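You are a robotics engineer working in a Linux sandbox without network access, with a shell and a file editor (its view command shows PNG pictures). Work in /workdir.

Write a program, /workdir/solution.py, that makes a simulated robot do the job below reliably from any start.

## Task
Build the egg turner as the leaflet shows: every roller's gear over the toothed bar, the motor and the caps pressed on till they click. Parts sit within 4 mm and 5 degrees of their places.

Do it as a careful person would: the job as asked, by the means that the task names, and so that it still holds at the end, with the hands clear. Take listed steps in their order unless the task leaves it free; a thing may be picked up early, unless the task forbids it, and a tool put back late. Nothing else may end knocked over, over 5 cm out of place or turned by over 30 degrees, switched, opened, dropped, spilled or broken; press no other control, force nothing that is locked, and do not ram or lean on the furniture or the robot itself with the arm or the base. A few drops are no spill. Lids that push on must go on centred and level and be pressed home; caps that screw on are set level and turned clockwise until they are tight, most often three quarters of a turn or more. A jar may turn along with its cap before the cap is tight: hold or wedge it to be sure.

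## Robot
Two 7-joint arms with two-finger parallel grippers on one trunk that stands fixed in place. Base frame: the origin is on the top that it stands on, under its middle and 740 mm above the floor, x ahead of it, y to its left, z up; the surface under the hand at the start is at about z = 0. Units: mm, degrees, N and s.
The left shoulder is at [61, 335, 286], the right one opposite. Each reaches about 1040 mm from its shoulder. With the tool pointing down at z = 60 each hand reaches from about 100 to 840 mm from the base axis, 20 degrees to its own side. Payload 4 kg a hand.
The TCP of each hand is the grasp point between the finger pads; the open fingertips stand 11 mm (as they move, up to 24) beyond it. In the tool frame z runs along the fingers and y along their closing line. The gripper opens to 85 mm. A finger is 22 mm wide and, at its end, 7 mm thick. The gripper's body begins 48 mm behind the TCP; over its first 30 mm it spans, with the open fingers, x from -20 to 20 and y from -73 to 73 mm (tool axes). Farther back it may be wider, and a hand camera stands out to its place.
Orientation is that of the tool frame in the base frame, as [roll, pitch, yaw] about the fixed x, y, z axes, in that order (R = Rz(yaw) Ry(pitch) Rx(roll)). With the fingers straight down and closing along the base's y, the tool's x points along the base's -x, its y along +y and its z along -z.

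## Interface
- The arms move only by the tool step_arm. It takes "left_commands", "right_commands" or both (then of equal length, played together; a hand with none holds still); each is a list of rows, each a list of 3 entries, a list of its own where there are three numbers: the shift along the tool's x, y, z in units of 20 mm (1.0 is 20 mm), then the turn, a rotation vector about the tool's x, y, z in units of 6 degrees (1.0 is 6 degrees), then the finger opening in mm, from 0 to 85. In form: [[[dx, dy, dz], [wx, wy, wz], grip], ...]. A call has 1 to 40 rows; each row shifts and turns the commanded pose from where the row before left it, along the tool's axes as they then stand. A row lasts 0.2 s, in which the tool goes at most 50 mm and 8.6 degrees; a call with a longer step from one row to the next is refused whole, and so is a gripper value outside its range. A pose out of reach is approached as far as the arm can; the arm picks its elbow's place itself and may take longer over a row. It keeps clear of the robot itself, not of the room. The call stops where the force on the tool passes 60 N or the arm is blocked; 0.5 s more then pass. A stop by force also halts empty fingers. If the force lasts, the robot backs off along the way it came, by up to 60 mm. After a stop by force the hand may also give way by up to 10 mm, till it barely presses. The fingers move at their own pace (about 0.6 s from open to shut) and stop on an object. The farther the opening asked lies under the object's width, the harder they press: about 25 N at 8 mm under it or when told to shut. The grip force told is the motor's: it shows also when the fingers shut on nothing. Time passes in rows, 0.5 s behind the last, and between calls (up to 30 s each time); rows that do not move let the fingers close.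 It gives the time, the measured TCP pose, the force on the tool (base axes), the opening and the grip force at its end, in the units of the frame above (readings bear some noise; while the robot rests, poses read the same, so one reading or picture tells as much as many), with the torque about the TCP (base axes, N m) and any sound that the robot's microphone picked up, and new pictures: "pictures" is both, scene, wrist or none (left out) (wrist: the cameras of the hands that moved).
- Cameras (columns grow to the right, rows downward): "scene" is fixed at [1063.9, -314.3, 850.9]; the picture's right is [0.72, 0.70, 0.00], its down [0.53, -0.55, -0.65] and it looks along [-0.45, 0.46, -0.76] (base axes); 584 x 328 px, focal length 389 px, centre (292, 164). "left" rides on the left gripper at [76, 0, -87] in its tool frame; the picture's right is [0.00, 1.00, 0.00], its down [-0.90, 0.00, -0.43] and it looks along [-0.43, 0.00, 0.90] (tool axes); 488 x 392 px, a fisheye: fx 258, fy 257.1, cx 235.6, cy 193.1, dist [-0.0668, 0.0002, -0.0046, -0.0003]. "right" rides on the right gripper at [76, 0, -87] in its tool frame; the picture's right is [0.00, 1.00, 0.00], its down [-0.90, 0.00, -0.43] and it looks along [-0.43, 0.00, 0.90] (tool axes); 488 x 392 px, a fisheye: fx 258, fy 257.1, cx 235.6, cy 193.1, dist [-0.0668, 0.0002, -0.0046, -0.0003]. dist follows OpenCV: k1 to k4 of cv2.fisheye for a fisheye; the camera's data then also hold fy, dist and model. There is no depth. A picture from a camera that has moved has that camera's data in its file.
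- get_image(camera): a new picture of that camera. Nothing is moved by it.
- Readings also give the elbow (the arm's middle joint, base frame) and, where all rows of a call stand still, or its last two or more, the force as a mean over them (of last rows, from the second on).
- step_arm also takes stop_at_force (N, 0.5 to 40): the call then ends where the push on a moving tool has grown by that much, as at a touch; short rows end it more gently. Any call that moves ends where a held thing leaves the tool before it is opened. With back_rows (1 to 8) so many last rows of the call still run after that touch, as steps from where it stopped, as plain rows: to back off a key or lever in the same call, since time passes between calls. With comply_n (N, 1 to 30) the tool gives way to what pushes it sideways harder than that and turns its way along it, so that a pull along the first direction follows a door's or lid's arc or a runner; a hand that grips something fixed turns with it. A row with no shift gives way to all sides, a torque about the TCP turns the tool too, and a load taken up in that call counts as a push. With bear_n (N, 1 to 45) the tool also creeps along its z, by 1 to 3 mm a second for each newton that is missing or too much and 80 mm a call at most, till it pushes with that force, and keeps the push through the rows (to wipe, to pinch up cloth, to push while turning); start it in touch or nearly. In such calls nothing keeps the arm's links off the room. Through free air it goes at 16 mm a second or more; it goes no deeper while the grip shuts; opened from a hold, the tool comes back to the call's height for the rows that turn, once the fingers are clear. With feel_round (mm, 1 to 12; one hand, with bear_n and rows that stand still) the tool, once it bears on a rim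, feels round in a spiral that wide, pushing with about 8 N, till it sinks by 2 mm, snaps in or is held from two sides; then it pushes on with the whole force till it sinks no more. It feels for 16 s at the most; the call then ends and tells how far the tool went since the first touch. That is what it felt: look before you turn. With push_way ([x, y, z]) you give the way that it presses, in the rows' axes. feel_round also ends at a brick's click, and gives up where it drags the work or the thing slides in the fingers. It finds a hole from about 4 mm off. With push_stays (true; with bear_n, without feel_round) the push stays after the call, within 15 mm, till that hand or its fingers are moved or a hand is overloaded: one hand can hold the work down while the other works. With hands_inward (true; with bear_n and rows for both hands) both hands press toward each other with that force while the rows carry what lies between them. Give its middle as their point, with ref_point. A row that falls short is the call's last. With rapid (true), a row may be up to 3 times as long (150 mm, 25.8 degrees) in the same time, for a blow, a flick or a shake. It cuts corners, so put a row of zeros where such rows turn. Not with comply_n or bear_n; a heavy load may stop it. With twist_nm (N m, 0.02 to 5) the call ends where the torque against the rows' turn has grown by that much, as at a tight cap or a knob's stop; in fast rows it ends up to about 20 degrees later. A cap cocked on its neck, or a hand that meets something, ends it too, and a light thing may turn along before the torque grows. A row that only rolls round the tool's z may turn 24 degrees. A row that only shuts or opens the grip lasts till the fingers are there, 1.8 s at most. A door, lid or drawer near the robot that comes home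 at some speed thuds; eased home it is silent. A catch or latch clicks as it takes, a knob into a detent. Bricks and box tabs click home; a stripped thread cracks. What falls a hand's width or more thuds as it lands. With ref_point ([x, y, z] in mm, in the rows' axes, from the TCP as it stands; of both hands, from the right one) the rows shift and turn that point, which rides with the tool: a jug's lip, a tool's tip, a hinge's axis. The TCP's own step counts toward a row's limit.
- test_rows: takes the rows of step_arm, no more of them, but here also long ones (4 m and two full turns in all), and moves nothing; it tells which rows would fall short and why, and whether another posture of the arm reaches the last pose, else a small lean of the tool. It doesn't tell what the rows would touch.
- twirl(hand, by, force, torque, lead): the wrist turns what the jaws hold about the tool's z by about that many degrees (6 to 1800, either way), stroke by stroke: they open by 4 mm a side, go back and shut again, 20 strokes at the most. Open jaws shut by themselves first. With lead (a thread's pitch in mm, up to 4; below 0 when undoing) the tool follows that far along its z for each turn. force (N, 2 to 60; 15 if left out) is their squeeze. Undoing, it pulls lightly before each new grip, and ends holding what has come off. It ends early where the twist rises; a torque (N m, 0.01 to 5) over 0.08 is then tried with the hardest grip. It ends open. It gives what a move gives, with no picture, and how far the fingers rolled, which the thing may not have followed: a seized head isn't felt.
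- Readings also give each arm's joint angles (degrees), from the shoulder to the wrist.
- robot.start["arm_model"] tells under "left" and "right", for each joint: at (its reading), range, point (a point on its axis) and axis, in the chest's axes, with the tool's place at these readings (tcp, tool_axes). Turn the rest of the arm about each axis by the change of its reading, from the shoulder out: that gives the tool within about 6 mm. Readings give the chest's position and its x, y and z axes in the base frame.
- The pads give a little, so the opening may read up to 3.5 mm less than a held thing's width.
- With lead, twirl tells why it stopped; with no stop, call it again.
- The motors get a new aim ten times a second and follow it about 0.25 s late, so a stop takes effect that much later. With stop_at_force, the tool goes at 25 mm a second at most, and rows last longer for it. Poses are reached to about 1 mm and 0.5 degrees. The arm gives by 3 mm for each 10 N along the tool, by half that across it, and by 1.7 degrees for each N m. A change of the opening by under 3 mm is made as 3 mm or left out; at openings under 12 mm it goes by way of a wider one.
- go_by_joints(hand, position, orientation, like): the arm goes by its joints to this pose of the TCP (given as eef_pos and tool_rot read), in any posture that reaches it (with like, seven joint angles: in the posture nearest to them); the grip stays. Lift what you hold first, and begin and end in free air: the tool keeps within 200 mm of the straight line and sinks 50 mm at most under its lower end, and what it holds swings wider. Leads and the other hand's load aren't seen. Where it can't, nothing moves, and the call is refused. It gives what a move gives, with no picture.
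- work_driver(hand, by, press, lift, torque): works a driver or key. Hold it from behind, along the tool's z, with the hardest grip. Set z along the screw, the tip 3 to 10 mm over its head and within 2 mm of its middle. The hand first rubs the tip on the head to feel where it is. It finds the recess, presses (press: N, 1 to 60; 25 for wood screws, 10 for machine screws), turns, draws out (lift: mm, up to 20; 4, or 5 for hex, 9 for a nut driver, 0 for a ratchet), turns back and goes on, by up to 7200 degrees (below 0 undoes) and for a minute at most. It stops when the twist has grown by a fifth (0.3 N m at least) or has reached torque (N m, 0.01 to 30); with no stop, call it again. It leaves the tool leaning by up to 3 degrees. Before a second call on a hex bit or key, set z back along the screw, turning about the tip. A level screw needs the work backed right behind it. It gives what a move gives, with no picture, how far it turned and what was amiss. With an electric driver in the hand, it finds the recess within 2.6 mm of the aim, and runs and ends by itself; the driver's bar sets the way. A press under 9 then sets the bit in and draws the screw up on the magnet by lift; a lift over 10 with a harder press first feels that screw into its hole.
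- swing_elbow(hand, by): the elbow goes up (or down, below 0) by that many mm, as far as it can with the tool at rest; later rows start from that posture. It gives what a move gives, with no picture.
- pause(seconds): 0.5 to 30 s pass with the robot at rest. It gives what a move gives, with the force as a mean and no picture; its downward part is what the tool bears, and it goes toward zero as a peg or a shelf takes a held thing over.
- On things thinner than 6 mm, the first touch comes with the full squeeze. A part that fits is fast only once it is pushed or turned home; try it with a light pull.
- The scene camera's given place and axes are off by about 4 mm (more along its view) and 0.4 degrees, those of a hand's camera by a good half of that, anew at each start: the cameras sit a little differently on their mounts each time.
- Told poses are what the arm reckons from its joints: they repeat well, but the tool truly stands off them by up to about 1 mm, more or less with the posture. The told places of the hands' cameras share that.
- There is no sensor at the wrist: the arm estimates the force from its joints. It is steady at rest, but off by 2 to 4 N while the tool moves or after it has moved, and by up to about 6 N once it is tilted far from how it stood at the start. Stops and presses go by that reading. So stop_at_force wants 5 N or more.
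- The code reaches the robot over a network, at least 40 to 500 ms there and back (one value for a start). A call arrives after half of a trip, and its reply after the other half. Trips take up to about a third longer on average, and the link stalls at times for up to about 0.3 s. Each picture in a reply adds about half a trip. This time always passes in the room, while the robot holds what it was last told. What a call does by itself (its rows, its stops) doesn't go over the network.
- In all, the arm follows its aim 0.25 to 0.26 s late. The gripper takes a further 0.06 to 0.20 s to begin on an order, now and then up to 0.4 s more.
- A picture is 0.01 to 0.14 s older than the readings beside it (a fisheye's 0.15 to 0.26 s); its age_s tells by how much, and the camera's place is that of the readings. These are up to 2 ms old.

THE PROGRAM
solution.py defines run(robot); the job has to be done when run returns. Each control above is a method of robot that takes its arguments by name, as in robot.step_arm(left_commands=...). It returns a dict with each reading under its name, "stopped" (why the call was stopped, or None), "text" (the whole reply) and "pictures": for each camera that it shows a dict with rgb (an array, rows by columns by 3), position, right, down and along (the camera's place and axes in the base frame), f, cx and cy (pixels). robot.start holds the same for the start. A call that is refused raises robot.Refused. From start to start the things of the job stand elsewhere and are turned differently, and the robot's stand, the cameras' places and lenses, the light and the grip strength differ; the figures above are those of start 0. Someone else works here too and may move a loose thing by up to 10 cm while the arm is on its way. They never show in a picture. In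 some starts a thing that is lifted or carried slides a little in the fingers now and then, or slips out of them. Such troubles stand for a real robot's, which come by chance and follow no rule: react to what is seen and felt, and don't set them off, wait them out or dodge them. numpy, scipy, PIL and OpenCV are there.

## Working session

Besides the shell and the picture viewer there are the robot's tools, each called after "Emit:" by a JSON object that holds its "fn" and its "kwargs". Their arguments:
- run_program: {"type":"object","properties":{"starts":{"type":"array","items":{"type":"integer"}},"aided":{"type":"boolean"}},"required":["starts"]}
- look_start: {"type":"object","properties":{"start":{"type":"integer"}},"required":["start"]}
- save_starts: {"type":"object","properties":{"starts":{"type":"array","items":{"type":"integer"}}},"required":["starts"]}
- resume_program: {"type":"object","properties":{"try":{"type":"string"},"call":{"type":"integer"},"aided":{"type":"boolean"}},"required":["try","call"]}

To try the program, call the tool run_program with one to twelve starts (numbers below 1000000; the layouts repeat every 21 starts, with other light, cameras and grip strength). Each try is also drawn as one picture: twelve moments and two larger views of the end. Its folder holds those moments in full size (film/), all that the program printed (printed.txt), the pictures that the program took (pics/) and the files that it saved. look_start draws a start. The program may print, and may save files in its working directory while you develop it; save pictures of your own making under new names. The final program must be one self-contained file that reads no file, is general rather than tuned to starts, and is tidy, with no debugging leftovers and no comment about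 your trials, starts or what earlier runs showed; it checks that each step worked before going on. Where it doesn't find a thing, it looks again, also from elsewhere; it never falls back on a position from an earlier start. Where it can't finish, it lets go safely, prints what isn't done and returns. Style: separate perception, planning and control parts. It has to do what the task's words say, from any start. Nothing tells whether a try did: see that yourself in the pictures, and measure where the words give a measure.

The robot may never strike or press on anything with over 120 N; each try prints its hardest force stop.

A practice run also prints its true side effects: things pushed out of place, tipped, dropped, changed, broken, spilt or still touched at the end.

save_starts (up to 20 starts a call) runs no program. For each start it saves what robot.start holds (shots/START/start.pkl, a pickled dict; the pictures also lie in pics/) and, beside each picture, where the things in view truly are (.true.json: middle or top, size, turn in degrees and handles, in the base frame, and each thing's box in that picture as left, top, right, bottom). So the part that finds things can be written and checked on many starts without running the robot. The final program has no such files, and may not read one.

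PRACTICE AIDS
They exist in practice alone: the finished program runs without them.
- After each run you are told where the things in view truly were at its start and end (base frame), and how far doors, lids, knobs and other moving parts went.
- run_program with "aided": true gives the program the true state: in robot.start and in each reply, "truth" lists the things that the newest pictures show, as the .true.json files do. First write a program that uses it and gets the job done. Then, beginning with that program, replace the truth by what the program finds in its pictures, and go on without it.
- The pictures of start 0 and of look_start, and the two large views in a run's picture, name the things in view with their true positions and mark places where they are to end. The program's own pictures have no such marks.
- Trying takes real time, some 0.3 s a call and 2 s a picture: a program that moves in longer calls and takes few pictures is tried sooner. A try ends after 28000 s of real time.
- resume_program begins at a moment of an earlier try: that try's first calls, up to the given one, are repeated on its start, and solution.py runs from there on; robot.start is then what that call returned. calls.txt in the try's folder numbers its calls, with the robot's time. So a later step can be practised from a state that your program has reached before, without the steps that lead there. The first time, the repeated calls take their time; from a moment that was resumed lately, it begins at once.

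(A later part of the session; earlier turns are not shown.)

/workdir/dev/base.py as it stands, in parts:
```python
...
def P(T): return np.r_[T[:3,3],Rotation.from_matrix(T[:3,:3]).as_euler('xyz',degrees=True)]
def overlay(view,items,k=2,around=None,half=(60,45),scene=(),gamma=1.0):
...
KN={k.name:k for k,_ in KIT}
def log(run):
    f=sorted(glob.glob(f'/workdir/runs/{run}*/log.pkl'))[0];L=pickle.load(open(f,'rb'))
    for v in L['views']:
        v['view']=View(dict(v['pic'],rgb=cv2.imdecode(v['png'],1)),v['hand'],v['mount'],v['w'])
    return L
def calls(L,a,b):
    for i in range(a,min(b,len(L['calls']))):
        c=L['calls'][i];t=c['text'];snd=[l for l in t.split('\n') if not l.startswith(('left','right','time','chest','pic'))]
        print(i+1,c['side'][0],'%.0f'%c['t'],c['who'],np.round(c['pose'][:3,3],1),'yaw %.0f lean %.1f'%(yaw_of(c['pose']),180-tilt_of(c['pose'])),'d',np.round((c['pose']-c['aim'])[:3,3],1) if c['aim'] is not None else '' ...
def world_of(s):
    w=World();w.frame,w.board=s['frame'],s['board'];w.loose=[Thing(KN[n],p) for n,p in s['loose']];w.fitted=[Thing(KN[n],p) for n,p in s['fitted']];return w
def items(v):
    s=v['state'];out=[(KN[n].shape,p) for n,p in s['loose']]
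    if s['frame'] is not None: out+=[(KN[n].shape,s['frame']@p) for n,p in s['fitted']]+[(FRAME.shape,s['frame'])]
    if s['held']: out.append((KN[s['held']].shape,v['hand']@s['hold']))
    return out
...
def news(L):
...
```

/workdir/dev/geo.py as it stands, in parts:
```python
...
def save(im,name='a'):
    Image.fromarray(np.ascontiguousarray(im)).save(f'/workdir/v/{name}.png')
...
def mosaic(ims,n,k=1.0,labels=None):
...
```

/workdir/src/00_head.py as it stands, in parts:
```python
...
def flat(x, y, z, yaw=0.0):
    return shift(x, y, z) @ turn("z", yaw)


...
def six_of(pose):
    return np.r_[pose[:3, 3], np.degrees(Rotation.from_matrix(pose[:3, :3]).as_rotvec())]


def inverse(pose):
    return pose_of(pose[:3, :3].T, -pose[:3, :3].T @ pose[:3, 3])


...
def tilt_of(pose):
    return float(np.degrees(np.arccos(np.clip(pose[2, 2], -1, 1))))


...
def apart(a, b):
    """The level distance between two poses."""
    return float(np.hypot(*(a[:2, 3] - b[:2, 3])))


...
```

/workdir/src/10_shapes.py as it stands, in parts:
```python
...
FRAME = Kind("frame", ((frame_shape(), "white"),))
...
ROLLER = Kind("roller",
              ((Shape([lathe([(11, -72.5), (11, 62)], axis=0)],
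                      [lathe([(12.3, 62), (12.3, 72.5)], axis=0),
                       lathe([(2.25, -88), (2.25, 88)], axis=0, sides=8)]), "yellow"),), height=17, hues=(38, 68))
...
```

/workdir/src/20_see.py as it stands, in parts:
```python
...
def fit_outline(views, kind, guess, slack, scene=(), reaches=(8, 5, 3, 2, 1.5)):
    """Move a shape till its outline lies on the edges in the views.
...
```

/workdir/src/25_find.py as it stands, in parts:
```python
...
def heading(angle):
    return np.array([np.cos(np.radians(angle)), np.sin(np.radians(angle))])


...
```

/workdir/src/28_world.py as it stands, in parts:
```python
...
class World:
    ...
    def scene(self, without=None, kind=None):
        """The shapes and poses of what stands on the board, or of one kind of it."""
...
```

```bash
cd /workdir; cat src/50_job.py; cat dev/hook.py dev/base.py dev/ed.py
```

```text
# ======================================================================================
# The job
# ======================================================================================

SURVEY = {"right": (-200, 40), "left": (480, 260)}      # where along y each hand looks over the table
VANTAGES = ((610, 0, 380), (660, -90, 300), (560, 90, 300))     # x, shift along y and height, in turn
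KIT = ((BAR, 1), (ROLLER, 6), (KEEPER, 2), (DIVIDER, 2), (DRIVE_ARM, 1), (MOTOR, 1), (CAP, 4))
# How high over its seat a part is still free of it.
ENTRY = {BAR: 10, ROLLER: 28, KEEPER: 22, CAP: 14, MOTOR: 12, DRIVE_ARM: 18, DIVIDER: 23}
TRIES = (0.0, 0.8, -0.8)        # how far a part is shifted along its length at each try to seat it
TROUBLES_PER_STEP, MOVES_PER_STEP = 12, 40


class Job:
    """Works through the leaflet's steps with one arm at a time, while the other waits aside."""

    def __init__(self, robot):
        self.arms = {side: Arm(robot, side) for side in SHOULDERS}
        self.world, self.active = World(), self.arms["right"]
        self.vantages = itertools.cycle(VANTAGES)
        self.task = None                # the move under way, once its part is in the hand
        self.taken = self.hold = None   # that part's pose in the hand: as it was gripped, and as last seen
        self.slid = False               # whether it has slid there
        self.misses = 0                 # how often it has failed to go into its seat

    @property
    def held(self):
        return self.task and self.task.thing

    # ---- Arms -------------------------------------------------------------------------

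    def use(self, side):
        """Give one arm the work space, after the other has left it."""
        arm = self.arms[side]
        if self.active is not arm:
            self.active.travel(self.active.park_pose)
        self.active = arm
        if abs(arm.joints[2]) > 70 and self.held is None:
            arm.unwind()
        return arm

    def sides(self):
        """What it costs to use each arm."""
        return {side: 0.0 if arm is self.active else 1.5 for side, arm in self.arms.items()}

    # ---- Looking ----------------------------------------------------------------------

    def look_over(self, side, vantage):
        """One hand's views of its half of the table."""
        arm, (x, along, height) = self.use(side), vantage
        return [arm.look(pulled_in(side, camera_pose((x, y + along, height), 0, 12)), grip=85) for y in SURVEY[side]]

    def get_ready(self):
        """Bring both arms into a plain posture, and find the cameras' seats and the kit."""
        for arm in self.arms.values():
            arm.unwind()
        vantage, views = next(self.vantages), []
        for side in SURVEY:
            own = self.look_over(side, vantage)
            self.calibrate(views + own)
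            for view in own:
                view.mount = self.active.mount
            views += own
        self.take_stock(views)
        return True

    def calibrate(self, views):
        """Find how the camera sits on the active hand, from close views of the frame."""
        arm, frame = self.active, find_base(views, self.world, FRAME)
        if frame is None:
            raise Trouble("the frame isn't in sight")
        middle = frame[:3, 3] + (0, 0, 120)
        poses = [hand_pose(middle, yaw) for yaw in (-60, 20, 100)] + [camera_pose(middle + (-100, 0, 130), 0, 35)]
        close = [arm.look(pulled_in(arm.side, pose)) for pose in poses]
        mount, frame = fit_mount(close, frame)
        if not all(convincing(fit_outline([view], FRAME, frame, np.full(6, 0.3), (), (2,))) for view in close):
            raise Trouble("the views of the frame don't agree")
        arm.mount, self.world.frame = mount, frame

    def take_stock(self, views):
        """Find the frame, the board and all loose parts anew."""
        world = self.world
        world.loose = []
        for kind in (FRAME, BOARD):
            pose = find_base(views, world, kind)
            if pose is None:
                raise Trouble(f"the {kind.name} isn't in sight")
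            setattr(world, kind.name, pose)
        for kind, count in KIT:
            count -= len(world.in_frame(kind))
            if count:
                world.loose += [Thing(kind, fit.pose) for fit in search(views, world, kind, count, world.area())]

    def survey(self):
        """Look over the whole table again, each time from other places."""
        vantage, sides = next(self.vantages), self.sides()
        self.take_stock([view for side in sorted(sides, key=sides.get) for view in self.look_over(side, vantage)])

    def examine(self, thing, side, yaw):
        """Look closely at a loose part, and follow it if it has been moved."""
        arm, small = self.use(side), thing.kind in (CAP, MOTOR)
        for _ in range(3):
            target = thing.pose[:3, 3]
            stations = ((150, 30, 25), (160, 0, -25)) if small else ((230, 20, 55), (210, 15, -55))
            views = [arm.look(look_pose(side, target, yaw, *station), grip=85) for station in stations]
            fit = refind(views, self.world, thing)
            if fit is None:
                views.append(arm.look(look_pose(side, target, bearing(side, thing.pose), 300, 10)))
                fit = refind(views, self.world, thing)
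            if fit is None:
                break
            thing.pose = fit.pose
            if np.linalg.norm(fit.pose[:3, 3] - target) < 25:
                return views
        self.world.loose.remove(thing)
        raise Trouble(f"a {thing.kind.name} isn't where it was")

    def watch_frame(self, view):
        """Bring the frame's pose up to date, with a wider look if it has been moved."""
        arm, world = self.active, self.world
        held = [] if self.held is None else [(self.held.kind.shape, view.hand @ self.hold)]
        pose = track_frame([view], world, held)
        if pose is not None:
            world.frame = pose
            return
        above = camera_pose(world.frame[:3, 3] + (50, 0, 340), 0, 5)
        pose = find_base([arm.look(pulled_in(arm.side, above))], world, FRAME)
        if pose is not None:
            world.frame = pose
        raise Trouble("the frame isn't where it was")

    def watch_held(self, view):
        """Bring the held part's pose in the hand up to date."""
        fit, slid = fit_held(view, self.held.kind, self.taken, self.world.scene())
        note("held", fit, "SLID" * slid, six_of(inverse(self.taken) @ fit.pose))
        if fit.support < 0.4:
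            raise Trouble(f"the {self.held.kind.name} isn't in the hand as it was")
        self.hold = fit.pose
        if slid:
            self.taken, self.slid = fit.pose, True

    def side_views(self, target):
        """Look at a point of the frame from one side and then from the other; yields the views so far."""
        arm, yaw, views = self.active, yaw_of(self.active.pose), []
        inward = np.sign(target[:2] @ heading(yaw - yaw_of(self.world.frame) - 90) + 1e-6)
        for station in ((200, 20, 60 * inward), (190, 5, -15 * inward)):
            views.append(arm.look(look_pose(arm.side, apply(self.world.frame, target), yaw, *station), grip=85))
            self.watch_frame(views[-1])
            yield views

    def check(self, thing):
        """Look whether a part sits in its seat; if it doesn't, it counts as loose again."""
        world = self.world
        for views in self.side_views(thing.pose[:3, 3]):
            fit = fit_seated(views, world, thing)
            note("check " + thing.kind.name, fit, six_of(inverse(world.frame @ thing.seat) @ fit.pose))
            if fit.score > 0.85 and sits(world, thing, fit):
                thing.pose = slid_along(world, thing, fit)
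                return
        world.unfit(thing, fit.pose)
        raise Trouble(f"a {thing.kind.name} doesn't sit in its place")

    def review(self, *kinds):
        """Look whether all parts of some kinds still sit in their seats."""
        *_, views = self.side_views(np.array([30.0, 0.0, 80.0]))
        for thing in [thing for kind in kinds for thing in self.world.in_frame(kind)]:
            note("review " + thing.kind.name, f := fit_seated(views, self.world, thing), six_of(inverse(self.world.frame @ thing.seat) @ f.pose))
            if not sits(self.world, thing, fit_seated(views, self.world, thing)):
                self.check(thing)

    # ---- Handling ---------------------------------------------------------------------

    def choose(self, things, seats):
        """Choose the next of some loose parts and look at it. One that has been handled comes first."""
        plans = [plan for thing in things for plan in [plan_seating(self.world, thing, seats, self.sides())] if plan]
        if plans and not things[-1].disturbed:
            move = min(plans, key=lambda plan: plan[0])[1]
        else:
            move = plan_move(self.world, things[-1], seats, self.sides())
        if move:
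            return move.thing, self.examine(move.thing, move.side, yaw_of(move.thing.pose @ move.grasp.hold))
        side = nearer_side(things[-1].pose)
        return things[-1], self.examine(things[-1], side, bearing(side, things[-1].pose))

    def plan(self, thing, seats, views):
        """Plan a part's move; the hand that is to make it takes its own look first."""
        side = self.active.side
        move = plan_move(self.world, thing, seats, self.sides())
        if move and move.side != side:
            views = self.examine(thing, move.side, yaw_of(thing.pose @ move.grasp.hold))
            move = plan_move(self.world, thing, seats, {move.side: 0.0, side: 50.0})
        if move is None:
            self.world.loose.remove(thing)
            raise Trouble(f"there is no way to take the {thing.kind.name}")
        return move, views

    def grip(self, hand, grasp, name):
        """Bring the open fingers down round a part and shut them. Tells the hand's pose as they began to shut."""
        arm = self.active
        if arm.feel(hand) > 2.5:
            raise Trouble(f"the fingers met something over the {name}")
        before = arm.pose
        arm.move(grip=0, still=1)
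        if not grasp.width - 4.5 < arm.opening < grasp.width + 3:
            arm.move(grip=max(grasp.opening, arm.opening + 6), still=1)
            raise Trouble(f"the fingers didn't shut on the {name}")
        return before

    def pick(self, move, views):
        """Look once more from just over the part, take it and lift it."""
        arm, thing, grasp = self.use(move.side), move.thing, move.grasp
        top = apply(thing.pose, thing.kind.shape.corners)[:, 2].max()
        hand = thing.pose @ grasp.hold
        rise = top + 8 - apply(hand, gripper_shape(int(grasp.opening)).corners)[:, 2].min()
        view = arm.look(shift(z=rise) @ hand, grip=grasp.opening)
        pose = confirm(views, view, self.world, thing)
        if pose is None:
            raise Trouble(f"the {thing.kind.name} has been moved")
        thing.pose, hand = pose, pose @ grasp.hold
        arm.move(shift(z=rise - 3) @ hand)
        before = self.grip(hand, grasp, thing.kind.name)
        self.task, self.slid, self.misses = move, False, 0
        self.taken = self.hold = gripped(thing.kind, grasp, inverse(before) @ thing.pose)
        self.world.loose.remove(thing)
        arm.go(shift(z=20) @ arm.pose, pace=7)

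    def let_go(self, opening):
        """Open a little and draw the fingers straight up."""
        arm, thing, self.task = self.active, self.held, None
        thing.pose, thing.disturbed = arm.pose @ self.hold, True
        self.world.loose.append(thing)
        arm.move(grip=opening, still=1)
        arm.move(shift(z=25) @ arm.pose, pace=8)

    def set_down(self, goal):
        arm, thing, hand = self.active, self.held, goal @ inverse(self.hold)
        arm.travel(shift(z=20) @ hand)
        arm.feel(hand, pace=2.5)
        self.let_go(self.task.grasp.opening)
        if thing.kind is CAP and tilt_of(thing.pose) < 45:
            thing.pose = flat(*thing.pose[:2, 3], self.world.level + CAP.height)

    def line_up(self, goal):
        """Hold the part over a place in the frame and look at both, till they agree."""
        arm, kind = self.active, self.held.kind
        lift = shift(z=68 - apply(goal, kind.shape.corners)[:, 2].min())
        for direct in (False, True, True):
            hand = self.world.frame @ goal @ inverse(self.hold)
            if not reaches(arm.side, hand, margin=8):
                self.misses = len(TRIES)
                raise Trouble(f"the {kind.name} can't be brought to its place as it is held")
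            view = arm.look(lift @ hand, direct)
            self.watch_held(view)
            self.watch_frame(view)
            if offset(kind, view.hand @ self.hold, lift @ self.world.frame @ goal) < 3:
                break

    def lower(self, goal):
        """Bring the held part down into its seat. Tells how high over that it came to rest.

        The bar comes down clear of the rear wall, and then lets that wall guide it into its channel.
        A part that has slid in the fingers is known less well, so the hand feels deeper for its seat.
        """
        arm, kind = self.active, self.held.kind
        first, last = (shift(y=-2.5), shift(y=0.5)) if kind is BAR else (np.eye(4), np.eye(4))
        self.line_up(first @ goal)
        goal, beyond = goal @ shift(x=TRIES[self.misses]), 5.0 if self.slid else 0.5
        over, hand = (self.world.frame @ step @ goal @ inverse(self.hold) for step in (first, last))
        arm.go(shift(z=ENTRY[kind] + 2) @ over, shift(z=ENTRY[kind]) @ hand, still=1, pace=5, stop_at_force=10)
        gap = arm.feel(shift(z=-beyond) @ hand, pace=2.5) - beyond
        note("down " + kind.name, (arm.pose - hand)[:3, 3], arm.force, arm.reply["stopped"] is not None)
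        return gap

    def press_home(self, thing):
        """Press a cap or the motor with the fingertips. Tells whether it has clicked or is down."""
        arm, clicks = self.active, self.active.clicks
        opening, top = (20, MOTOR_TOP) if thing.kind is MOTOR else (0, CAP.shape.high[2])
        place = apply(self.world.frame @ thing.seat, (0, 0, top + fingertip(opening)))
        hand = hand_pose(place, yaw_of(arm.pose))
        arm.go(shift(z=30) @ hand)
        arm.go(shift(z=14) @ hand, grip=opening, still=5)
        arm.feel(shift(z=-3) @ hand)
        note("touch", arm.pose[2, 3] - place[2])
        arm.press((25, 35, 45))
        gap = arm.pose[2, 3] - place[2]
        note("pushed", gap, arm.clicks - clicks, arm.force)
        arm.move(shift(z=25) @ arm.pose, pace=8)
        return arm.clicks > clicks or abs(gap) < 1.5

    def insert(self):
        """Put the held part into its seat, and press it on if it is to click."""
        arm, move, world = self.active, self.task, self.world
        thing, clicks = move.thing, arm.clicks
        gap = self.lower(move.goal)
        if thing.kind in (CAP, MOTOR):
            if gap > 5.5:
                arm.press((10,), feel_round=3)
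            if arm.clicks == clicks:
                arm.press((14, 20, 26))
            gap = (arm.pose @ self.hold - world.frame @ move.goal)[2, 3]
            note("pressed", arm.clicks - clicks, gap, arm.force)
        elif gap < 3.5:
            fit, _ = fit_held(arm.look(), thing.kind, self.hold, world.scene())
            gap = overhang(thing.kind, arm.pose @ fit.pose, world.frame @ move.goal) if convincing(fit) else gap
            note("gap", gap, fit)
        clicked = arm.clicks > clicks and thing.kind in (CAP, MOTOR)
        if gap > 4 and not clicked:
            raise Trouble(f"the {thing.kind.name} didn't go down into its place")
        self.let_go(arm.opening + (4 if thing.kind is ROLLER else 8))
        self.finish(thing, move.seat, clicked)

    def finish(self, thing, seat, clicked):
        """Count a part as fitted once it has clicked or is seen in its seat; press it if it has yet to click."""
        self.world.fit(thing, seat)
        if not clicked:
            self.check(thing)
            if thing.kind in (CAP, MOTOR) and not self.press_home(thing):
                self.world.unfit(thing, self.world.frame @ thing.pose)
                raise Trouble(f"the {thing.kind.name} didn't click")

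    def centre_bar(self):
        """Find the bar's pin, and slide the bar back by its tower if the rollers have shifted it."""
        world, bar = self.world, self.world.in_frame(BAR)[0]
        tower = apply(bar.seat, (BAR_PIN_X, 0, 20))
        arm = self.use(nearer_side(world.frame @ shift(*tower)))
        *_, views = self.side_views(tower)
        fit = fit_slider(views, world, bar)
        note("bar", fit, slid_along(world, bar, fit)[0, 3] - bar.seat[0, 3])
        if convincing(fit):
            bar.pose = slid_along(world, bar, fit)
        if apart(bar.pose, bar.seat) < 2.5:
            return True
        grasp = next(grasp for grasp in grasps(bar) if reaches(arm.side, world.frame @ bar.pose @ grasp.hold))
        hand = world.frame @ bar.pose @ grasp.hold
        arm.travel(shift(z=45) @ hand, grip=grasp.width + 9)
        self.grip(hand, grasp, BAR.name)
        arm.feel(shift(*(world.frame @ (bar.seat - bar.pose))[:3, 3]) @ arm.pose, pace=1)
        arm.move(grip=grasp.width + 9, still=1)
        arm.move(shift(z=45) @ arm.pose, pace=8)
        bar.pose = bar.seat
        return False

    def recover(self):
        """After a trouble: get the hand clear, and find out whether it still holds its part."""
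        arm, move = self.active, self.task
        if move:
            self.misses += 1
            if arm.opening < max(move.grasp.width - 4.5, 1.5):
                self.let_go(move.grasp.opening)
                move.thing.pose = fallen(self.world, move.thing)
        arm.move(shift(z=15) @ arm.pose, pace=5)
        arm.move(raised(arm.pose))

    def retire(self):
        """Put down what is still held, and take the hand clear of the work."""
        with contextlib.suppress(Trouble):
            if self.task:
                self.set_down(plan_putting_aside(self.world, self.task, self.hold))
        with contextlib.suppress(Trouble):
            if self.task:
                self.active.feel(shift(z=-200) @ self.active.pose)
                self.let_go(self.task.grasp.opening)
            self.active.travel(self.active.park_pose)

    # ---- Steps ------------------------------------------------------------------------

    def advance(self, kind):
        """Bring one part of a kind into a seat, or nearer to that. Tells whether all of them sit."""
        world, seats = self.world, open_seats(self.world, kind)
        if not seats:
            if kind in (ROLLER, KEEPER):
                self.review(kind)
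            return True
        if self.task is None:
            if not world.spare(kind):
                self.survey()
            if not world.spare(kind):
                raise Trouble(f"no {kind.name} is in sight")
            thing, views = self.choose(world.spare(kind), seats)
            seat = seat_under(world, thing, seats)
            if seat is not None:
                self.finish(thing, seat, clicked=False)
                return False
            self.pick(*self.plan(thing, seats, views))
        if self.task.seat is None:
            self.set_down(self.task.goal)
        elif self.misses < len(TRIES):
            self.insert()
        else:
            self.set_down(plan_putting_aside(world, self.task, self.hold))
        return False

    def conclude(self):
        """See to the last two kinds of parts, which nothing holds down. Tells whether they sit."""
        if not (self.advance(DRIVE_ARM) and self.advance(DIVIDER)):
            return False
        self.review(DRIVE_ARM, DIVIDER)
        return True

    def persist(self, action, *arguments):
        """Repeat an action till it tells that it is done, backing off after each trouble."""
        troubles = 0
        for _ in range(MOVES_PER_STEP):
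            try:
                if action(*arguments):
                    return
            except Trouble as trouble:
                print(f"Trouble: {trouble}.")
                self.recover()
                troubles += 1
                if troubles == TROUBLES_PER_STEP:
                    break
        raise Trouble("a step has failed too often")

    def run(self):
        try:
            self.persist(self.get_ready)
            for kind in (BAR, ROLLER, KEEPER, CAP, MOTOR):
                self.persist(self.advance, kind)
            self.persist(self.centre_bar)
            self.persist(self.conclude)
            print("The egg turner is built.")
        except Trouble as trouble:
            missing = [(len(seats) - len(self.world.in_frame(kind)), kind.name) for kind, seats in SEATS.items()]
            print(f"Not done, as {trouble}. Still to be fitted:",
                  ", ".join(f"{count} x {name}" for count, name in missing if count) or "nothing")
        finally:
            self.retire()


def run(robot):
    Job(robot).run()


# ---- dev logging ----
import pickle as _pk, traceback as _tb, time as _tm, sys as _sys, io as _io
_LOG=dict(views=[],calls=[],truth=[],events=[])
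_view=Arm.view;_read=Arm._read;_run=run;_J=[None]
def _state():
    j=_J[0]
    if j is None: return None
    w=j.world
    return dict(frame=w.frame,board=w.board,loose=[(t.kind.name,t.pose) for t in w.loose],fitted=[(t.kind.name,t.pose) for t in w.fitted],held=j.held and j.held.kind.name,hold=j.hold)
def _v(s):
    v=_view(s);p=s.reply['pictures'][s.side];f=_sys._getframe(2);who=[]
    while f and len(who)<3:
        if not f.f_code.co_name.startswith('<'): who.append(f.f_code.co_name)
        f=f.f_back
    _LOG['views'].append(dict(side=s.side,hand=s.pose,mount=s.mount,w=s.opening,pic={k:x for k,x in p.items() if k!='rgb'},png=cv2.imencode('.png',np.asarray(p['rgb']))[1],who=who,state=_state(),call=len(_LOG['calls']),truth=s.reply.get('truth')))
    return v
def _r(s,r):
    _read(s,r)
    if r is not s.robot.start: _LOG['calls'].append(dict(side=s.side,t=r['time'],pose=s.pose,aim=getattr(s,'_goal',None),w=s.opening,f=s.force,q=s.joints,stopped=r['stopped'],text=r['text'],who=_sys._getframe(3).f_code.co_name+'<'+_sys._getframe(4).f_code.co_name))
_mv=Arm.move
def _m(s,*way,**k):
    s._goal=way[-1] if way else s.pose
    return _mv(s,*way,**k)
Arm.move=_m;Arm.view=_v;Arm._read=_r
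_init=Job.__init__
def _i(s,robot): _init(s,robot);_J[0]=s
Job.__init__=_i
def _wrap(name):
    f=getattr(Job,name)
    def g(s,*a,**k):
        m=a[0] if a else None
        d='%s %s cost %.1f %s'%(m.side,m.thing.kind.name,m.grasp.cost,np.round(m.thing.pose[:3,3])) if isinstance(m,Move) else ''
        print('[c%d v%d t%.0f] %s %s'%(len(_LOG['calls']),len(_LOG['views']),_LOG['calls'][-1]['t'] if _LOG['calls'] else 0,name,d))
        return f(s,*a,**k)
    setattr(Job,name,g)
for _n in ('pick','set_down','survey','recover'):
    if hasattr(Job,_n): _wrap(_n)
def note(*a):
    print('  '+' '.join('%.2f/%.2f/%d'%(x.support,x.ends,x.seen) if isinstance(x,Fit) else '%.1f'%x if isinstance(x,float) else str(x) for x in a))
def run(robot):
    np.set_printoptions(precision=1,suppress=True,linewidth=170);t=_tm.process_time()
    try: _run(robot)
    except Exception: _tb.print_exc(file=_sys.stdout)
    _LOG['end']=_state();_pk.dump(_LOG,open('log.pkl','wb'));print('cpu %.0f'%(_tm.process_time()-t));print(' '*2000)
import sys,glob,pickle,time,types
sys.path.insert(0,'/workdir/dev')
from geo import mosaic,save
for f in sorted(glob.glob('/workdir/src/*.py')): exec(compile(open(f).read(),f,'exec'))
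np.set_printoptions(precision=2,suppress=True,linewidth=170)
M0=pose_of(np.array([[0,1,0],[-0.9028,0,-0.4301],[-0.4301,0,0.9028]]).T,[75.7,0,-87.25]);M0[:3,:3]=Rotation.from_matrix(M0[:3,:3]).as_matrix()
STARTS=(0,1,2,3,4,5,8,10,13,14,18,19)
def data(st,run='009'):
    D=pickle.load(open(f'/workdir/runs/{run}_start{st}/shots.pkl','rb'))
    try: M=pickle.load(open('/workdir/dev/mounts.pkl','rb'))
    except Exception: M={}
    for s in D['shots']: s['view']=View(s['pic'],s['pose'],M.get((st,s['side']),M0),s['w'])
    return D
def P(T): return np.r_[T[:3,3],Rotation.from_matrix(T[:3,:3]).as_euler('xyz',degrees=True)]
def overlay(view,items,k=2,around=None,half=(60,45),scene=(),gamma=1.0):
    im=cv2.resize((255*(view.rgb/255)**gamma).astype(np.uint8),None,fx=k,fy=k,interpolation=cv2.INTER_CUBIC)
    for shape,pose in items:
        _,px,n=outline(view,shape,pose,scene)
        for p in px:
            q=(p+.5)*k-.5;cv2.circle(im,(int(q[0]*16),int(q[1]*16)),10,(255,0,255),-1,cv2.LINE_AA,4)
    if around is not None:
        u=view.project(np.array(around,float));x=int(np.clip(u[0]-half[0],0,488-2*half[0]));y=int(np.clip(u[1]-half[1],0,392-2*half[1]))
        im=im[y*k:(y+2*half[1])*k,x*k:(x+2*half[0])*k]
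    return im
KN={k.name:k for k,_ in KIT}
def log(run):
    f=sorted(glob.glob(f'/workdir/runs/{run}*/log.pkl'))[0];L=pickle.load(open(f,'rb'))
    for v in L['views']:
        v['view']=View(dict(v['pic'],rgb=cv2.imdecode(v['png'],1)),v['hand'],v['mount'],v['w'])
    return L
def calls(L,a,b):
    for i in range(a,min(b,len(L['calls']))):
        c=L['calls'][i];t=c['text'];snd=[l for l in t.split('\n') if not l.startswith(('left','right','time','chest','pic'))]
        print(i+1,c['side'][0],'%.0f'%c['t'],c['who'],np.round(c['pose'][:3,3],1),'yaw %.0f lean %.1f'%(yaw_of(c['pose']),180-tilt_of(c['pose'])),'d',np.round((c['pose']-c['aim'])[:3,3],1) if c['aim'] is not None else '','w',c['w'],'F',c['f'],' '.join(snd)[:200])
def world_of(s):
    w=World();w.frame,w.board=s['frame'],s['board'];w.loose=[Thing(KN[n],p) for n,p in s['loose']];w.fitted=[Thing(KN[n],p) for n,p in s['fitted']];return w
def items(v):
    s=v['state'];out=[(KN[n].shape,p) for n,p in s['loose']]
    if s['frame'] is not None: out+=[(KN[n].shape,s['frame']@p) for n,p in s['fitted']]+[(FRAME.shape,s['frame'])]
    if s['held']: out.append((KN[s['held']].shape,v['hand']@s['hold']))
    return out
def sheet(L,idx,n=3,k=1,ov=False,gamma=0.8):
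    ims=[overlay(L['views'][i]['view'],items(L['views'][i]) if ov else [],k=k,gamma=gamma,scene=items(L['views'][i]) if ov else ()) for i in idx]
    save(mosaic(ims,n,labels=['%d %s'%(i,L['views'][i]['who'][0]) for i in idx]))
def tru(v,word): return [(np.array(t.get('centre',t.get('top'))).astype(int).tolist(),t.get('tilt')) for t in v['truth'] or [] if word in t['name']]
def bel(v,word): return [np.round(p[:3,3]).astype(int).tolist()+[round(tilt_of(p))] for n,p in v['state']['loose'] if word in n]
def news(L):
    "true places outside the frame that were never seen before"
    known={};out=[]
    for i,v in enumerate(L['views']):
        F=v['state']['frame']
        for t in v['truth'] or []:
            c=np.array(t.get('centre',t.get('top')),float);k=known.setdefault(t['name'],[])
            if all(np.linalg.norm(c-o)>5 for o in k):
                k.append(c)
                if i>11 and not (abs(apply(inverse(F),c)[:2]-(30,0))<(165,95)).all(): out.append((i,v['who'][0],t['name'],c.astype(int).tolist(),t.get('yaw'),t.get('tilt')))
    return out
import glob
def sub(a,b):
    hits=[f for f in sorted(glob.glob('/workdir/src/*.py'))+['/workdir/dev/hook.py'] if a in open(f).read()]
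    assert len(hits)==1 and open(hits[0]).read().count(a)==1,(hits,a)
    s=open(hits[0]).read();open(hits[0],'w').write(s.replace(a,b))
def between(a,b,new):
    hits=[f for f in sorted(glob.glob('/workdir/src/*.py')) if a in open(f).read()]
    assert len(hits)==1,(hits,a)
    s=open(hits[0]).read();i=s.index(a);j=s.index(b,i+1) if b else len(s)
    open(hits[0],'w').write(s[:i]+new+s[j:])
```

```bash
cd /workdir; ls runs | tail -40 | tr '\n' ' '; cat > dev/t.py <<'E'
from base import *
import random
random.seed(1)
for st in (35,12,6,39,7):
    L=log(f'013_start{st}')
    good=[];bad=[]
    vs=[v for v in L['views'] if v['who'][0] in('line_up','side_views')]
    for v in vs[::3]:
        s=v['state'];w=world_of(s)
        held=[(KN[s['held']].shape,v['hand']@s['hold'])] if s['held'] else []
        f=fit_outline([v['view']],FRAME,w.frame,(3,3,.3,.01,.01,1.5),w.scene(FRAME)+held,(4,2,1.5))
        good.append((f.support,f.ends,f.seen))
        for k in range(2):
            d=random.choice([8,12,18,36,25,50]);a=random.choice([0,90,180,270,random.uniform(0,360)])
            w=world_of(s);w.frame=w.frame@flat(*(d*heading(a)),0,random.choice([0,0,3,-5]))
            g=fit_outline([v['view']],FRAME,w.frame,(3,3,.3,.01,.01,1.5),w.scene(FRAME)+held,(4,2,1.5))
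            e=apart(g.pose,f.pose)
            if e>2: bad.append((g.support,g.ends,g.seen,d,a,e))
    good=np.array(good);bad=np.array(bad)
    print(st,'good lowest',good[good[:,0].argsort()[:4]].tolist().__repr__()[:0],np.round(good[good[:,0].argsort()[:5]],2).tolist())
    print('   bad highest',np.round(bad[(-bad[:,0]).argsort()[:6]],2).tolist())
E
cd dev; time python t.py | cut -c1-330
```

```text
008_start21 008_start3 008_start5 008_start8 009_start0 009_start1 009_start10 009_start13 009_start14 009_start18 009_start19 009_start2 009_start3 009_start4 009_start5 009_start8 010_start0 011_start0 011_start14 011_start3 012_start0 012_start1 012_start10 012_start13 012_start2 012_start3 012_start4 012_start5 013_start11 013_start12 013_start15 013_start17 013_start20 013_start29 013_start35 013_start37 013_start39 013_start6 013_start7 013_start9 35 good lowest  [[0.29, 0.58, 395.0], [0.31, 0.58, 406.0], [0.36, 0.6, 412.0], [0.39, 0.58, 409.0], [0.81, 0.8, 281.0]]
   bad highest [[0.48, 0.64, 130.0, 25.0, 90.0, 24.11], [0.32, 0.5, 194.0, 18.0, 270.0, 29.68], [0.3, 0.6, 212.0, 8.0, 270.0, 12.34], [0.27, 0.05, 526.0, 25.0, 0.0, 24.63], [0.25, 0.03, 319.0, 50.0, 61.33, 46.38], [0.24, 0.06, 464.0, 18.0, 0.0, 17.44]]
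12 good lowest  [[0.85, 0.87, 273.0], [0.86, 0.82, 290.0], [0.88, 0.9, 113.0], [0.94, 0.94, 512.0], [0.94, 0.95, 145.0]]
   bad highest [[0.54, 0.84, 110.0, 8.0, 91.24, 7.9], [0.52, 0.61, 180.0, 36.0, 270.0, 32.72], [0.43, 0.2, 522.0, 8.0, 0.0, 3.1], [0.42, 0.62, 190.0, 18.0, 90.0, 26.16], [0.41, 0.17, 167.0, 25.0, 0.0, 23.79], [0.31, 0.35, 98.0, 18.0, 90.0, 12.78]]
6 good lowest  [[0.83, 0.82, 71.0], [0.86, 0.91, 273.0], [0.91, 0.92, 472.0], [0.93, 0.89, 162.0], [0.93, 0.96, 404.0]]
   bad highest [[0.83, 0.09, 356.0, 18.0, 180.0, 15.1], [0.6, 0.84, 98.0, 8.0, 270.0, 6.44], [0.45, 0.09, 205.0, 8.0, 0.0, 4.12], [0.45, 0.52, 141.0, 12.0, 90.0, 12.51], [0.38, 0.62, 203.0, 18.0, 270.0, 12.17], [0.36, 0.5, 356.0, 18.0, 90.0, 15.8]]
39 good lowest  [[0.7, 0.74, 74.0], [0.81, 0.78, 298.0], [0.84, 0.83, 75.0], [0.86, 0.87, 109.0], [0.88, 0.84, 300.0]]
   bad highest [[0.59, 0.83, 91.0, 12.0, 107.61, 12.11], [0.5, 0.56, 90.0, 12.0, 114.02, 8.96], [0.49, 0.76, 108.0, 25.0, 90.0, 26.97], [0.43, 0.51, 69.0, 12.0, 90.0, 7.95], [0.43, 0.18, 554.0, 8.0, 180.0, 3.73], [0.41, 0.56, 144.0, 25.0, 270.0, 22.51]]
7 good lowest  [[0.86, 0.78, 114.0], [0.9, 0.92, 306.0], [0.92, 0.98, 133.0], [0.93, 0.99, 107.0], [0.95, 0.95, 300.0]]
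   bad highest [[0.55, 0.57, 192.0, 25.0, 0.0, 31.18], [0.52, 0.7, 135.0, 12.0, 270.0, 14.72], [0.49, 0.22, 557.0, 8.0, 180.0, 3.04], [0.49, 0.7, 68.0, 12.0, 270.0, 12.41], [0.44, 0.54, 68.0, 12.0, 270.0, 13.04], [0.4, 0.56, 131.0, 25.0, 270.0, 27.97]]
real	0m26.017s
user	0m48.556s
sys	0m0.443s
```

```bash
cd /workdir; cat > dev/t.py <<'E'
from base import *
for st in (6,7,9,11,12,15,17,20,29,35,37,39):
    L=log(f'013_start{st}')
    print(st,news(L))
E
cd dev; time python t.py | cut -c1-400; cd ..; grep -n -B3 -A28 "SLID" runs/013_start6/printed.txt | head -70 | cut -c1-150
```

```text
6 [(37, 'examine', 'egg roller', [487, -119, 21], -90.0, 11)]
7 []
9 []
11 []
12 []
15 []
17 [(64, 'examine', 'keeper strip', [549, -121, 13], -180.0, 0)]
20 []
29 [(85, 'examine', 'push cap', [581, 399, 17], -82.0, 87)]
35 [(83, 'examine', 'push cap', [552, -120, 17], -178.0, 0), (92, 'examine', 'push cap', [581, 400, 17], -178.0, 0)]
37 [(32, 'examine', 'egg roller', [505, -171, 20], -61.0, 12)]
39 [(85, 'examine', 'push cap', [581, 400, 17], 82.0, 87)]
14-  gap -0.1 1.00/1.00/95
15-  check roller 0.99/1.00/120 [-1.1 -0.4 -0.   0.   0.  -0.1]
16-[c61 v32 t200] pick left roller cost 1.0 [ 451. -136.   26.]
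17:  held 0.85/0.95/99 SLID [ 1.4 -0.1 -7.1 -0.   7.1 -0.2]
18-  held 0.83/0.95/100  [ 0.1  0.   0.  -0.   0.1 -0. ]
19-  down roller [-0.   0.3 15.3] [-1.1 -0.5  0.8] True
20-Trouble: the roller didn't go down into its place.
21-[c70 v35 t219] recover 
22-  held 0.86/0.95/99  [ 0.1  0.  -0.   0.   0.1  0. ]
23-  down roller [ 0.2 -0.1 15. ] [-1.3 -0.7  0.4] True
24-Trouble: the roller didn't go down into its place.
25-[c75 v36 t228] recover 
26-  held 0.75/0.89/99  [ 0.1 -0.  -0.1  0.   0.2  0. ]
27-  down roller [ 0.9  0.  14.6] [-1.2 -0.7  0.8] True
28-Trouble: the roller didn't go down into its place.
29-[c80 v37 t236] recover 
30-[c82 v37 t238] set_down 
31-[c88 v39 t254] pick left roller cost 0.0 [ 487. -119.   22.]
32-  held 0.93/0.94/98  [ 0.5 -0.1  0.1 -0.  -0.2 -0.1]
33-  down roller [ 1.  -0.  -0.4] [-0.4  0.3  0.3] False
34-  gap 0.1 0.98/1.00/92
35-  check roller 0.97/1.00/120 [-1.5 -0.3 -0.1  0.   0.  -0.1]
36-[c103 v45 t290] pick right roller cost 0.0 [ 607. -135.   27.]
37-  held 0.98/1.00/99  [ 0.6 -0.  -0.3 -0.   0.1 -0. ]
38-  down roller [0.  0.3 0.1] [ 0.7 -1.1  0.3] False
39-  gap 0.2 0.97/0.94/99
40-  check roller 0.99/1.00/121 [-0.3 -0.1 -0.1 -0.   0.   0. ]
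41-[c117 v51 t319] pick right roller cost 0.0 [ 659. -135.   26.]
42-  held 0.99/1.00/99  [ 0.7 -0.1 -0.3  0.   0.1  0.1]
43-  down roller [-0.3  0.1 -0.3] [ 0.   2.5 -1.5] False
44-  gap -0.2 0.98/1.00/99
45-  check roller 0.99/1.00/120 [-0.1  0.2 -0.1  0.   0.  -0.1]
real	0m6.568s
user	0m6.363s
sys	0m0.487s
```

```bash
cd /workdir; cat > dev/t.py <<'E'
from base import *
for st,i in ((6,33),(37,28)):
    L=log(f'013_start{st}')
    for k in range(i-2,i+3):
        v=L['views'][k];s=v['state']
        s2=L['views'][k+1]['state']
        print(k,v['who'],P(v['hand']),'w',v['w'])
        if s['held']:
            print('   bel',P(v['hand']@s2['hold']),'hold',P(s2['hold']))
            print('   tru',[(t['centre'],t['yaw'],t['tilt']) for t in v['truth'] if 'roller' in t['name'] and t['centre'][2]>50])
    c=L['views'][i]['call'];calls(L,c-5,c+6)
    ims=[overlay(L['views'][k]['view'],items(L['views'][k+1]) if 0 else ([(ROLLER.shape,L['views'][k]['hand']@L['views'][k+1]['state']['hold'])]),k=2) for k in (i,)]
    globals()['im%d'%st]=ims[0]
save(mosaic([im6,im37],2))
E
cd dev; time python t.py | cut -c1-250
```

```text
31 ['examine', 'choose', 'advance'] [ 498.1 -170.3  145.4  180.    -0.2   74.5] w 84.8
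32 ['pick', 'g', 'advance'] [ 451.  -116.    70.3  179.9   -0.1   89.9] w 31.9
33 ['line_up', 'lower', 'insert'] [550.2 167.7 108.1 179.8   0.2   0. ] w 21.6
   bel [529.1  167.71  82.71   0.17   6.95 179.79] hold [ -21.01   -0.1    25.46  179.97   -7.15 -179.76]
   tru [([531.0, 168.0, 85.0], 92.0, 16)]
34 ['line_up', 'lower', 'insert'] [ 554.1  167.6  112.9 -179.9    7.     0.1] w 21.6
   bel [530.03 167.67  90.23  -0.1    0.23 179.84] hold [ -21.13   -0.06   25.43  179.97   -7.23 -179.75]
   tru [([532.0, 168.0, 92.0], 90.0, 14)]
35 ['line_up', 'lower', 'insert'] [555.1 166.9 113.8 179.8   7.4   0. ] w 21.6
   bel [530.87 166.9   91.21   0.2   -0.1  179.82] hold [ -21.12   -0.09   25.52  179.98   -7.3  -179.79]
   tru [([533.0, 167.0, 93.0], 90.0, 14)]
63 l 203 pick<g [ 451.2 -116.2   66.3] yaw 90 lean 0.1 d [ 0.5 -0.4 -0.6] w 31.9 F [-0.3 -0.7  0.2] 
64 l 205 feel<grip [ 451.2 -116.2   44. ] yaw 90 lean 0.1 d [ 0.5 -0.4 -0.9] w 31.9 F [-0.8 -0.7  1.3] 
65 l 206 grip<pick [ 450.9 -116.4   44.1] yaw 90 lean 0.1 d [-0.3 -0.2  0.1] w 21.6 F [-2.  -0.5  1.5] 
66 l 207 go<pick [ 451.6 -115.7   64. ] yaw 90 lean 0.1 d [ 0.7  0.7 -0.1] w 21.6 F [-1.2 -1.3  0.2] 
67 l 212 go<travel [550.2 167.7 108.1] yaw 0 lean 0.3 d [ 0.2  0.1 -0.9] w 21.6 F [ 0.1 -1.  -1.1] 
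68 l 214 go<look [554.1 167.6 112.9] yaw 0 lean 7.0 d [-0.2  0.3 -0.4] w 21.6 F [ 0.1 -0.6 -0.4] 
69 l 217 go<lower [554.8 167.2  82.8] yaw 0 lean 7.0 d [-0.  -0.2 -0.8] w 21.6 F [ 0.2  0.7 -0.3] 
70 l 219 feel<lower [554.8 167.7  70.9] yaw 0 lean 7.0 d [-0.   0.3 20.3] w 21.6 F [-1.1 -0.5  0.8] stopped in row 8 (left hand): the force on the tool changed by as much as was asked; the commanded pose now lies on the row's line, as far along as th
71 l 220 recover<g [555.  167.7  85.9] yaw 0 lean 7.0 d [0.2 0.  0. ] w 21.6 F [-1.  -0.4 -0.3] 
72 l 221 recover<g [555.7 168.1 140.2] yaw 0 lean 7.0 d [0.7 0.4 0.2] w 21.6 F [-1.   0.4  0.1] 
73 l 223 go<travel [555.1 166.9 113.8] yaw 0 lean 7.4 d [ 0.3 -0.5  0.5] w 21.6 F [-1.4 -0.6  0.8] 
26 ['examine', 'choose', 'advance'] [ 508.7 -220.5  135.7 -179.7   -9.9  -46.5] w 85.3
27 ['pick', 'g', 'advance'] [ 552.1 -190.    71.6  179.9    9.9   90. ] w 32.5
28 ['line_up', 'lower', 'insert'] [576.9 154.5 108.6 179.8  10.   -0.1] w 21.6
   bel [578.47 154.49  85.75   0.2   -1.4  179.91] hold [   5.51   -0.07   22.23  180.     -8.6  -179.98]
   tru [([582.0, 154.0, 89.0], 90.0, 13)]
29 ['line_up', 'lower', 'insert'] [577.7 154.7 112.8 179.9   8.6  -0.1] w 21.6
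   bel [579.89 154.72  90.02   0.1   -0.01 179.9 ] hold [   5.57   -0.06   22.2   180.     -8.59 -179.98]
   tru [([583.0, 154.0, 93.0], 90.0, 14)]
30 ['line_up', 'lower', 'insert'] [577.2 154.  113.3 179.9   8.8   0.1] w 21.6
   bel [ 579.29  154.09   90.39    0.1    -0.06 -179.89] hold [   5.57   -0.13   22.32 -180.     -8.74 -180.  ]
   tru [([582.0, 154.0, 94.0], 91.0, 13)]
50 l 182 pick<g [ 552.8 -190.2   69.6] yaw 90 lean 9.9 d [ 0.1 -0.5  0.2] w 32.5 F [-2.4  0.1  1.3] 
51 l 184 feel<grip [ 552.3 -189.5   45.5] yaw 90 lean 9.9 d [-0.4  0.2 -1. ] w 32.5 F [-0.9 -1.2  1. ] 
52 l 185 grip<pick [ 552.3 -189.5   45.4] yaw 90 lean 9.9 d [ 0.   0.  -0.1] w 21.6 F [-0.8 -1.1  1. ] 
53 l 186 go<pick [ 552.6 -189.7   65. ] yaw 90 lean 9.9 d [ 0.3 -0.2 -0.4] w 21.6 F [-0.3 -0.9 -0.1] 
54 l 191 go<travel [576.9 154.5 108.6] yaw -0 lean 10.0 d [ 0.   0.4 -1.1] w 21.6 F [-1.4 -0.3  0.5] 
55 l 193 go<look [577.7 154.7 112.8] yaw -0 lean 8.6 d [-0.2  0.6 -0.7] w 21.6 F [-1.1  0.3  0. ] 
56 l 196 go<lower [577.7 154.2  82.7] yaw -0 lean 8.6 d [-0.   0.1 -0.9] w 21.6 F [-1.  -0.6  0.8] 
57 l 198 feel<lower [578.2 154.2  68.5] yaw 0 lean 8.5 d [ 0.5  0.1 17.9] w 21.6 F [-1.3 -0.8  0.5] stopped in row 9 (left hand): the force on the tool changed by as much as was asked; the commanded pose now lies on the row's line, as far along as th
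58 l 199 recover<g [577.9 154.   84. ] yaw 0 lean 8.4 d [-0.3 -0.2  0.5] w 21.6 F [-1.8 -0.4 -0.4] 
59 l 200 recover<g [578.  154.4 139.5] yaw 0 lean 8.5 d [ 0.1  0.4 -0.5] w 21.6 F [-0.6 -0.5 -0.7] 
60 l 202 go<travel [577.2 154.  113.3] yaw 0 lean 8.8 d [-0.5 -0.1 -0. ] w 21.6 F [-0.7 -1.6  0.5] 
real	0m2.631s
user	0m2.601s
sys	0m0.343s
```

View /workdir/v/a.png

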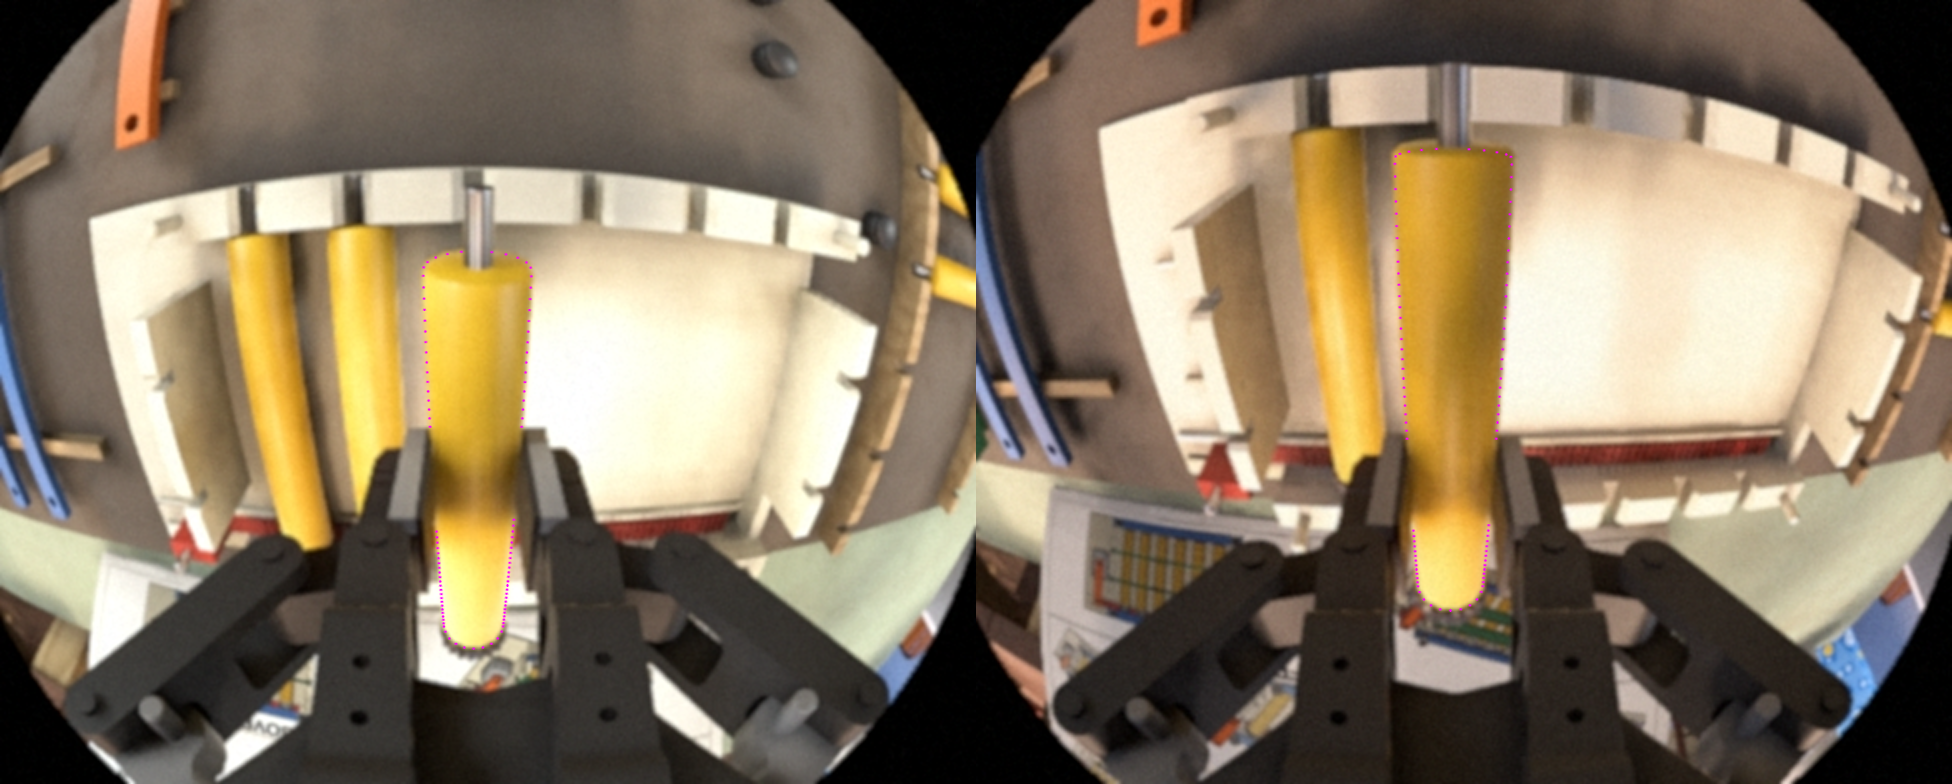

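```bash
cd /workdir; cat > dev/t.py <<'E'
from base import *
W={'roller':'roller','keeper strip':'keeper','cap':'cap','toothed bar':'bar','drive arm':'drive','lane divider':'divider','motor':'motor'}
R={}
for st in (6,7,9,11,12,15,17,20,29,35,37,39):
    L=log(f'013_start{st}')
    for k,v in enumerate(L['views'][:-1]):
        s=v['state']
        if v['who'][0]!='line_up': continue
        s2=L['views'][k+1]['state']
        T=v['hand']@s2['hold']
        c=[t for t in v['truth'] if W[s['held']] in t['name']]
        if not c: continue
        t=min(c,key=lambda t:np.linalg.norm(np.array(t['centre'])-T[:3,3]))
        d=np.array(t['centre'])-T[:3,3]
        dd=d@v['hand'][:3,:3]
        if s['held'] in('toothed bar','lane divider','motor'): dd=d@T[:3,:3]
        R.setdefault(s['held'],[]).append((st,k,*dd,t['tilt'],tilt_of(T),np.linalg.norm(six_of(inverse(s['hold'])@s2['hold']))))
for n,r in R.items():
    r=np.array(r,float);m=np.median(r[:,2:5],0)
    print(n,len(r),'median',m,'mad',np.median(abs(r[:,2:5]-m),0))
    for x in r:
        if np.abs(x[2:5]-m).max()>1.5 or x[7]>3: print('    ',x[:2].astype(int),x[2:5]-m,'tilt',x[5:7],'jump %.1f'%x[7])
E
cd dev; time python t.py | cut -c1-250
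```

```text
toothed bar 12 median [ 0.85 -0.12 21.07] mad [0.46 0.37 0.45]
roller 83 median [ 0.67  0.1  -0.3 ] mad [0.46 0.27 0.44]
     [ 6 33] [ 1.22 -0.38 -2.  ] tilt [16.    6.95] jump 10.2
     [ 6 34] [ 1.07 -0.44 -1.69] tilt [14.    0.25] jump 0.2
     [ 6 35] [ 1.22 -0.19 -1.75] tilt [14.    0.22] jump 0.1
     [ 6 36] [ 1.28 -0.04 -2.01] tilt [14.    0.21] jump 0.1
     [ 7 45] [-1.03 -0.28  1.54] tilt [13.    0.21] jump 0.5
     [ 9 51] [ 0.46  0.4  -1.89] tilt [11.    1.48] jump 1.4
     [35 51] [-0.75  0.63  1.7 ] tilt [11.   0.1] jump 0.4
     [37 21] [ 1.06  0.44 -3.42] tilt [13.   2.1] jump 4.1
     [37 22] [ 1.1  -0.09 -3.28] tilt [13.    0.28] jump 0.1
     [37 28] [ 2.25  0.39 -3.52] tilt [13.    1.41] jump 4.5
     [37 29] [ 1.97  0.62 -3.11] tilt [14.   0.1] jump 0.1
     [37 30] [ 1.46  0.   -3.68] tilt [13.    0.12] jump 0.2
     [37 31] [ 0.81  0.03 -4.1 ] tilt [13.    0.14] jump 0.9
     [37 35] [ 0.54  0.71 -1.46] tilt [11.    2.66] jump 3.9
     [37 36] [ 0.73  0.56 -1.55] tilt [11.    0.37] jump 0.1
keeper strip 30 median [0.43 0.14 0.76] mad [0.2  0.3  0.42]
     [ 6 68] [-0.09  0.01  1.79] tilt [1.   0.15] jump 0.1
     [11 60] [ 0.2  -0.22 -1.65] tilt [1.   0.42] jump 0.3
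     [17 60] [ 0.27  0.6  -2.78] tilt [3.  0.1] jump 0.8
     [17 61] [ 0.85  0.52 -3.08] tilt [3.  0.1] jump 0.0
     [17 62] [ 0.62  0.57 -2.72] tilt [3.   0.31] jump 0.0
     [37 68] [ 0.04 -0.01  1.53] tilt [1.   0.44] jump 0.2
cap 58 median [ 0.19 -0.13 -0.42] mad [0.37 0.29 0.4 ]
     [37 90] [ 1.3   0.46 -2.61] tilt [1.   0.26] jump 0.3
drive arm 11 median [ 0.11 -0.12 -0.18] mad [0.37 0.22 0.32]
     [ 37 104] [0.   1.01 2.66] tilt [3.   0.11] jump 0.2
lane divider 23 median [ 0.07 -0.07 -0.35] mad [0.47 0.24 0.38]
     [  9 108] [-0.26 -0.4  -1.52] tilt [3.  0.2] jump 0.3
     [ 12 108] [-2.37  0.07  5.26] tilt [0.   0.62] jump 6.1
     [ 12 109] [-2.47 -0.3   5.82] tilt [1.   0.17] jump 0.0
real	0m6.640s
user	0m6.483s
sys	0m0.439s
```

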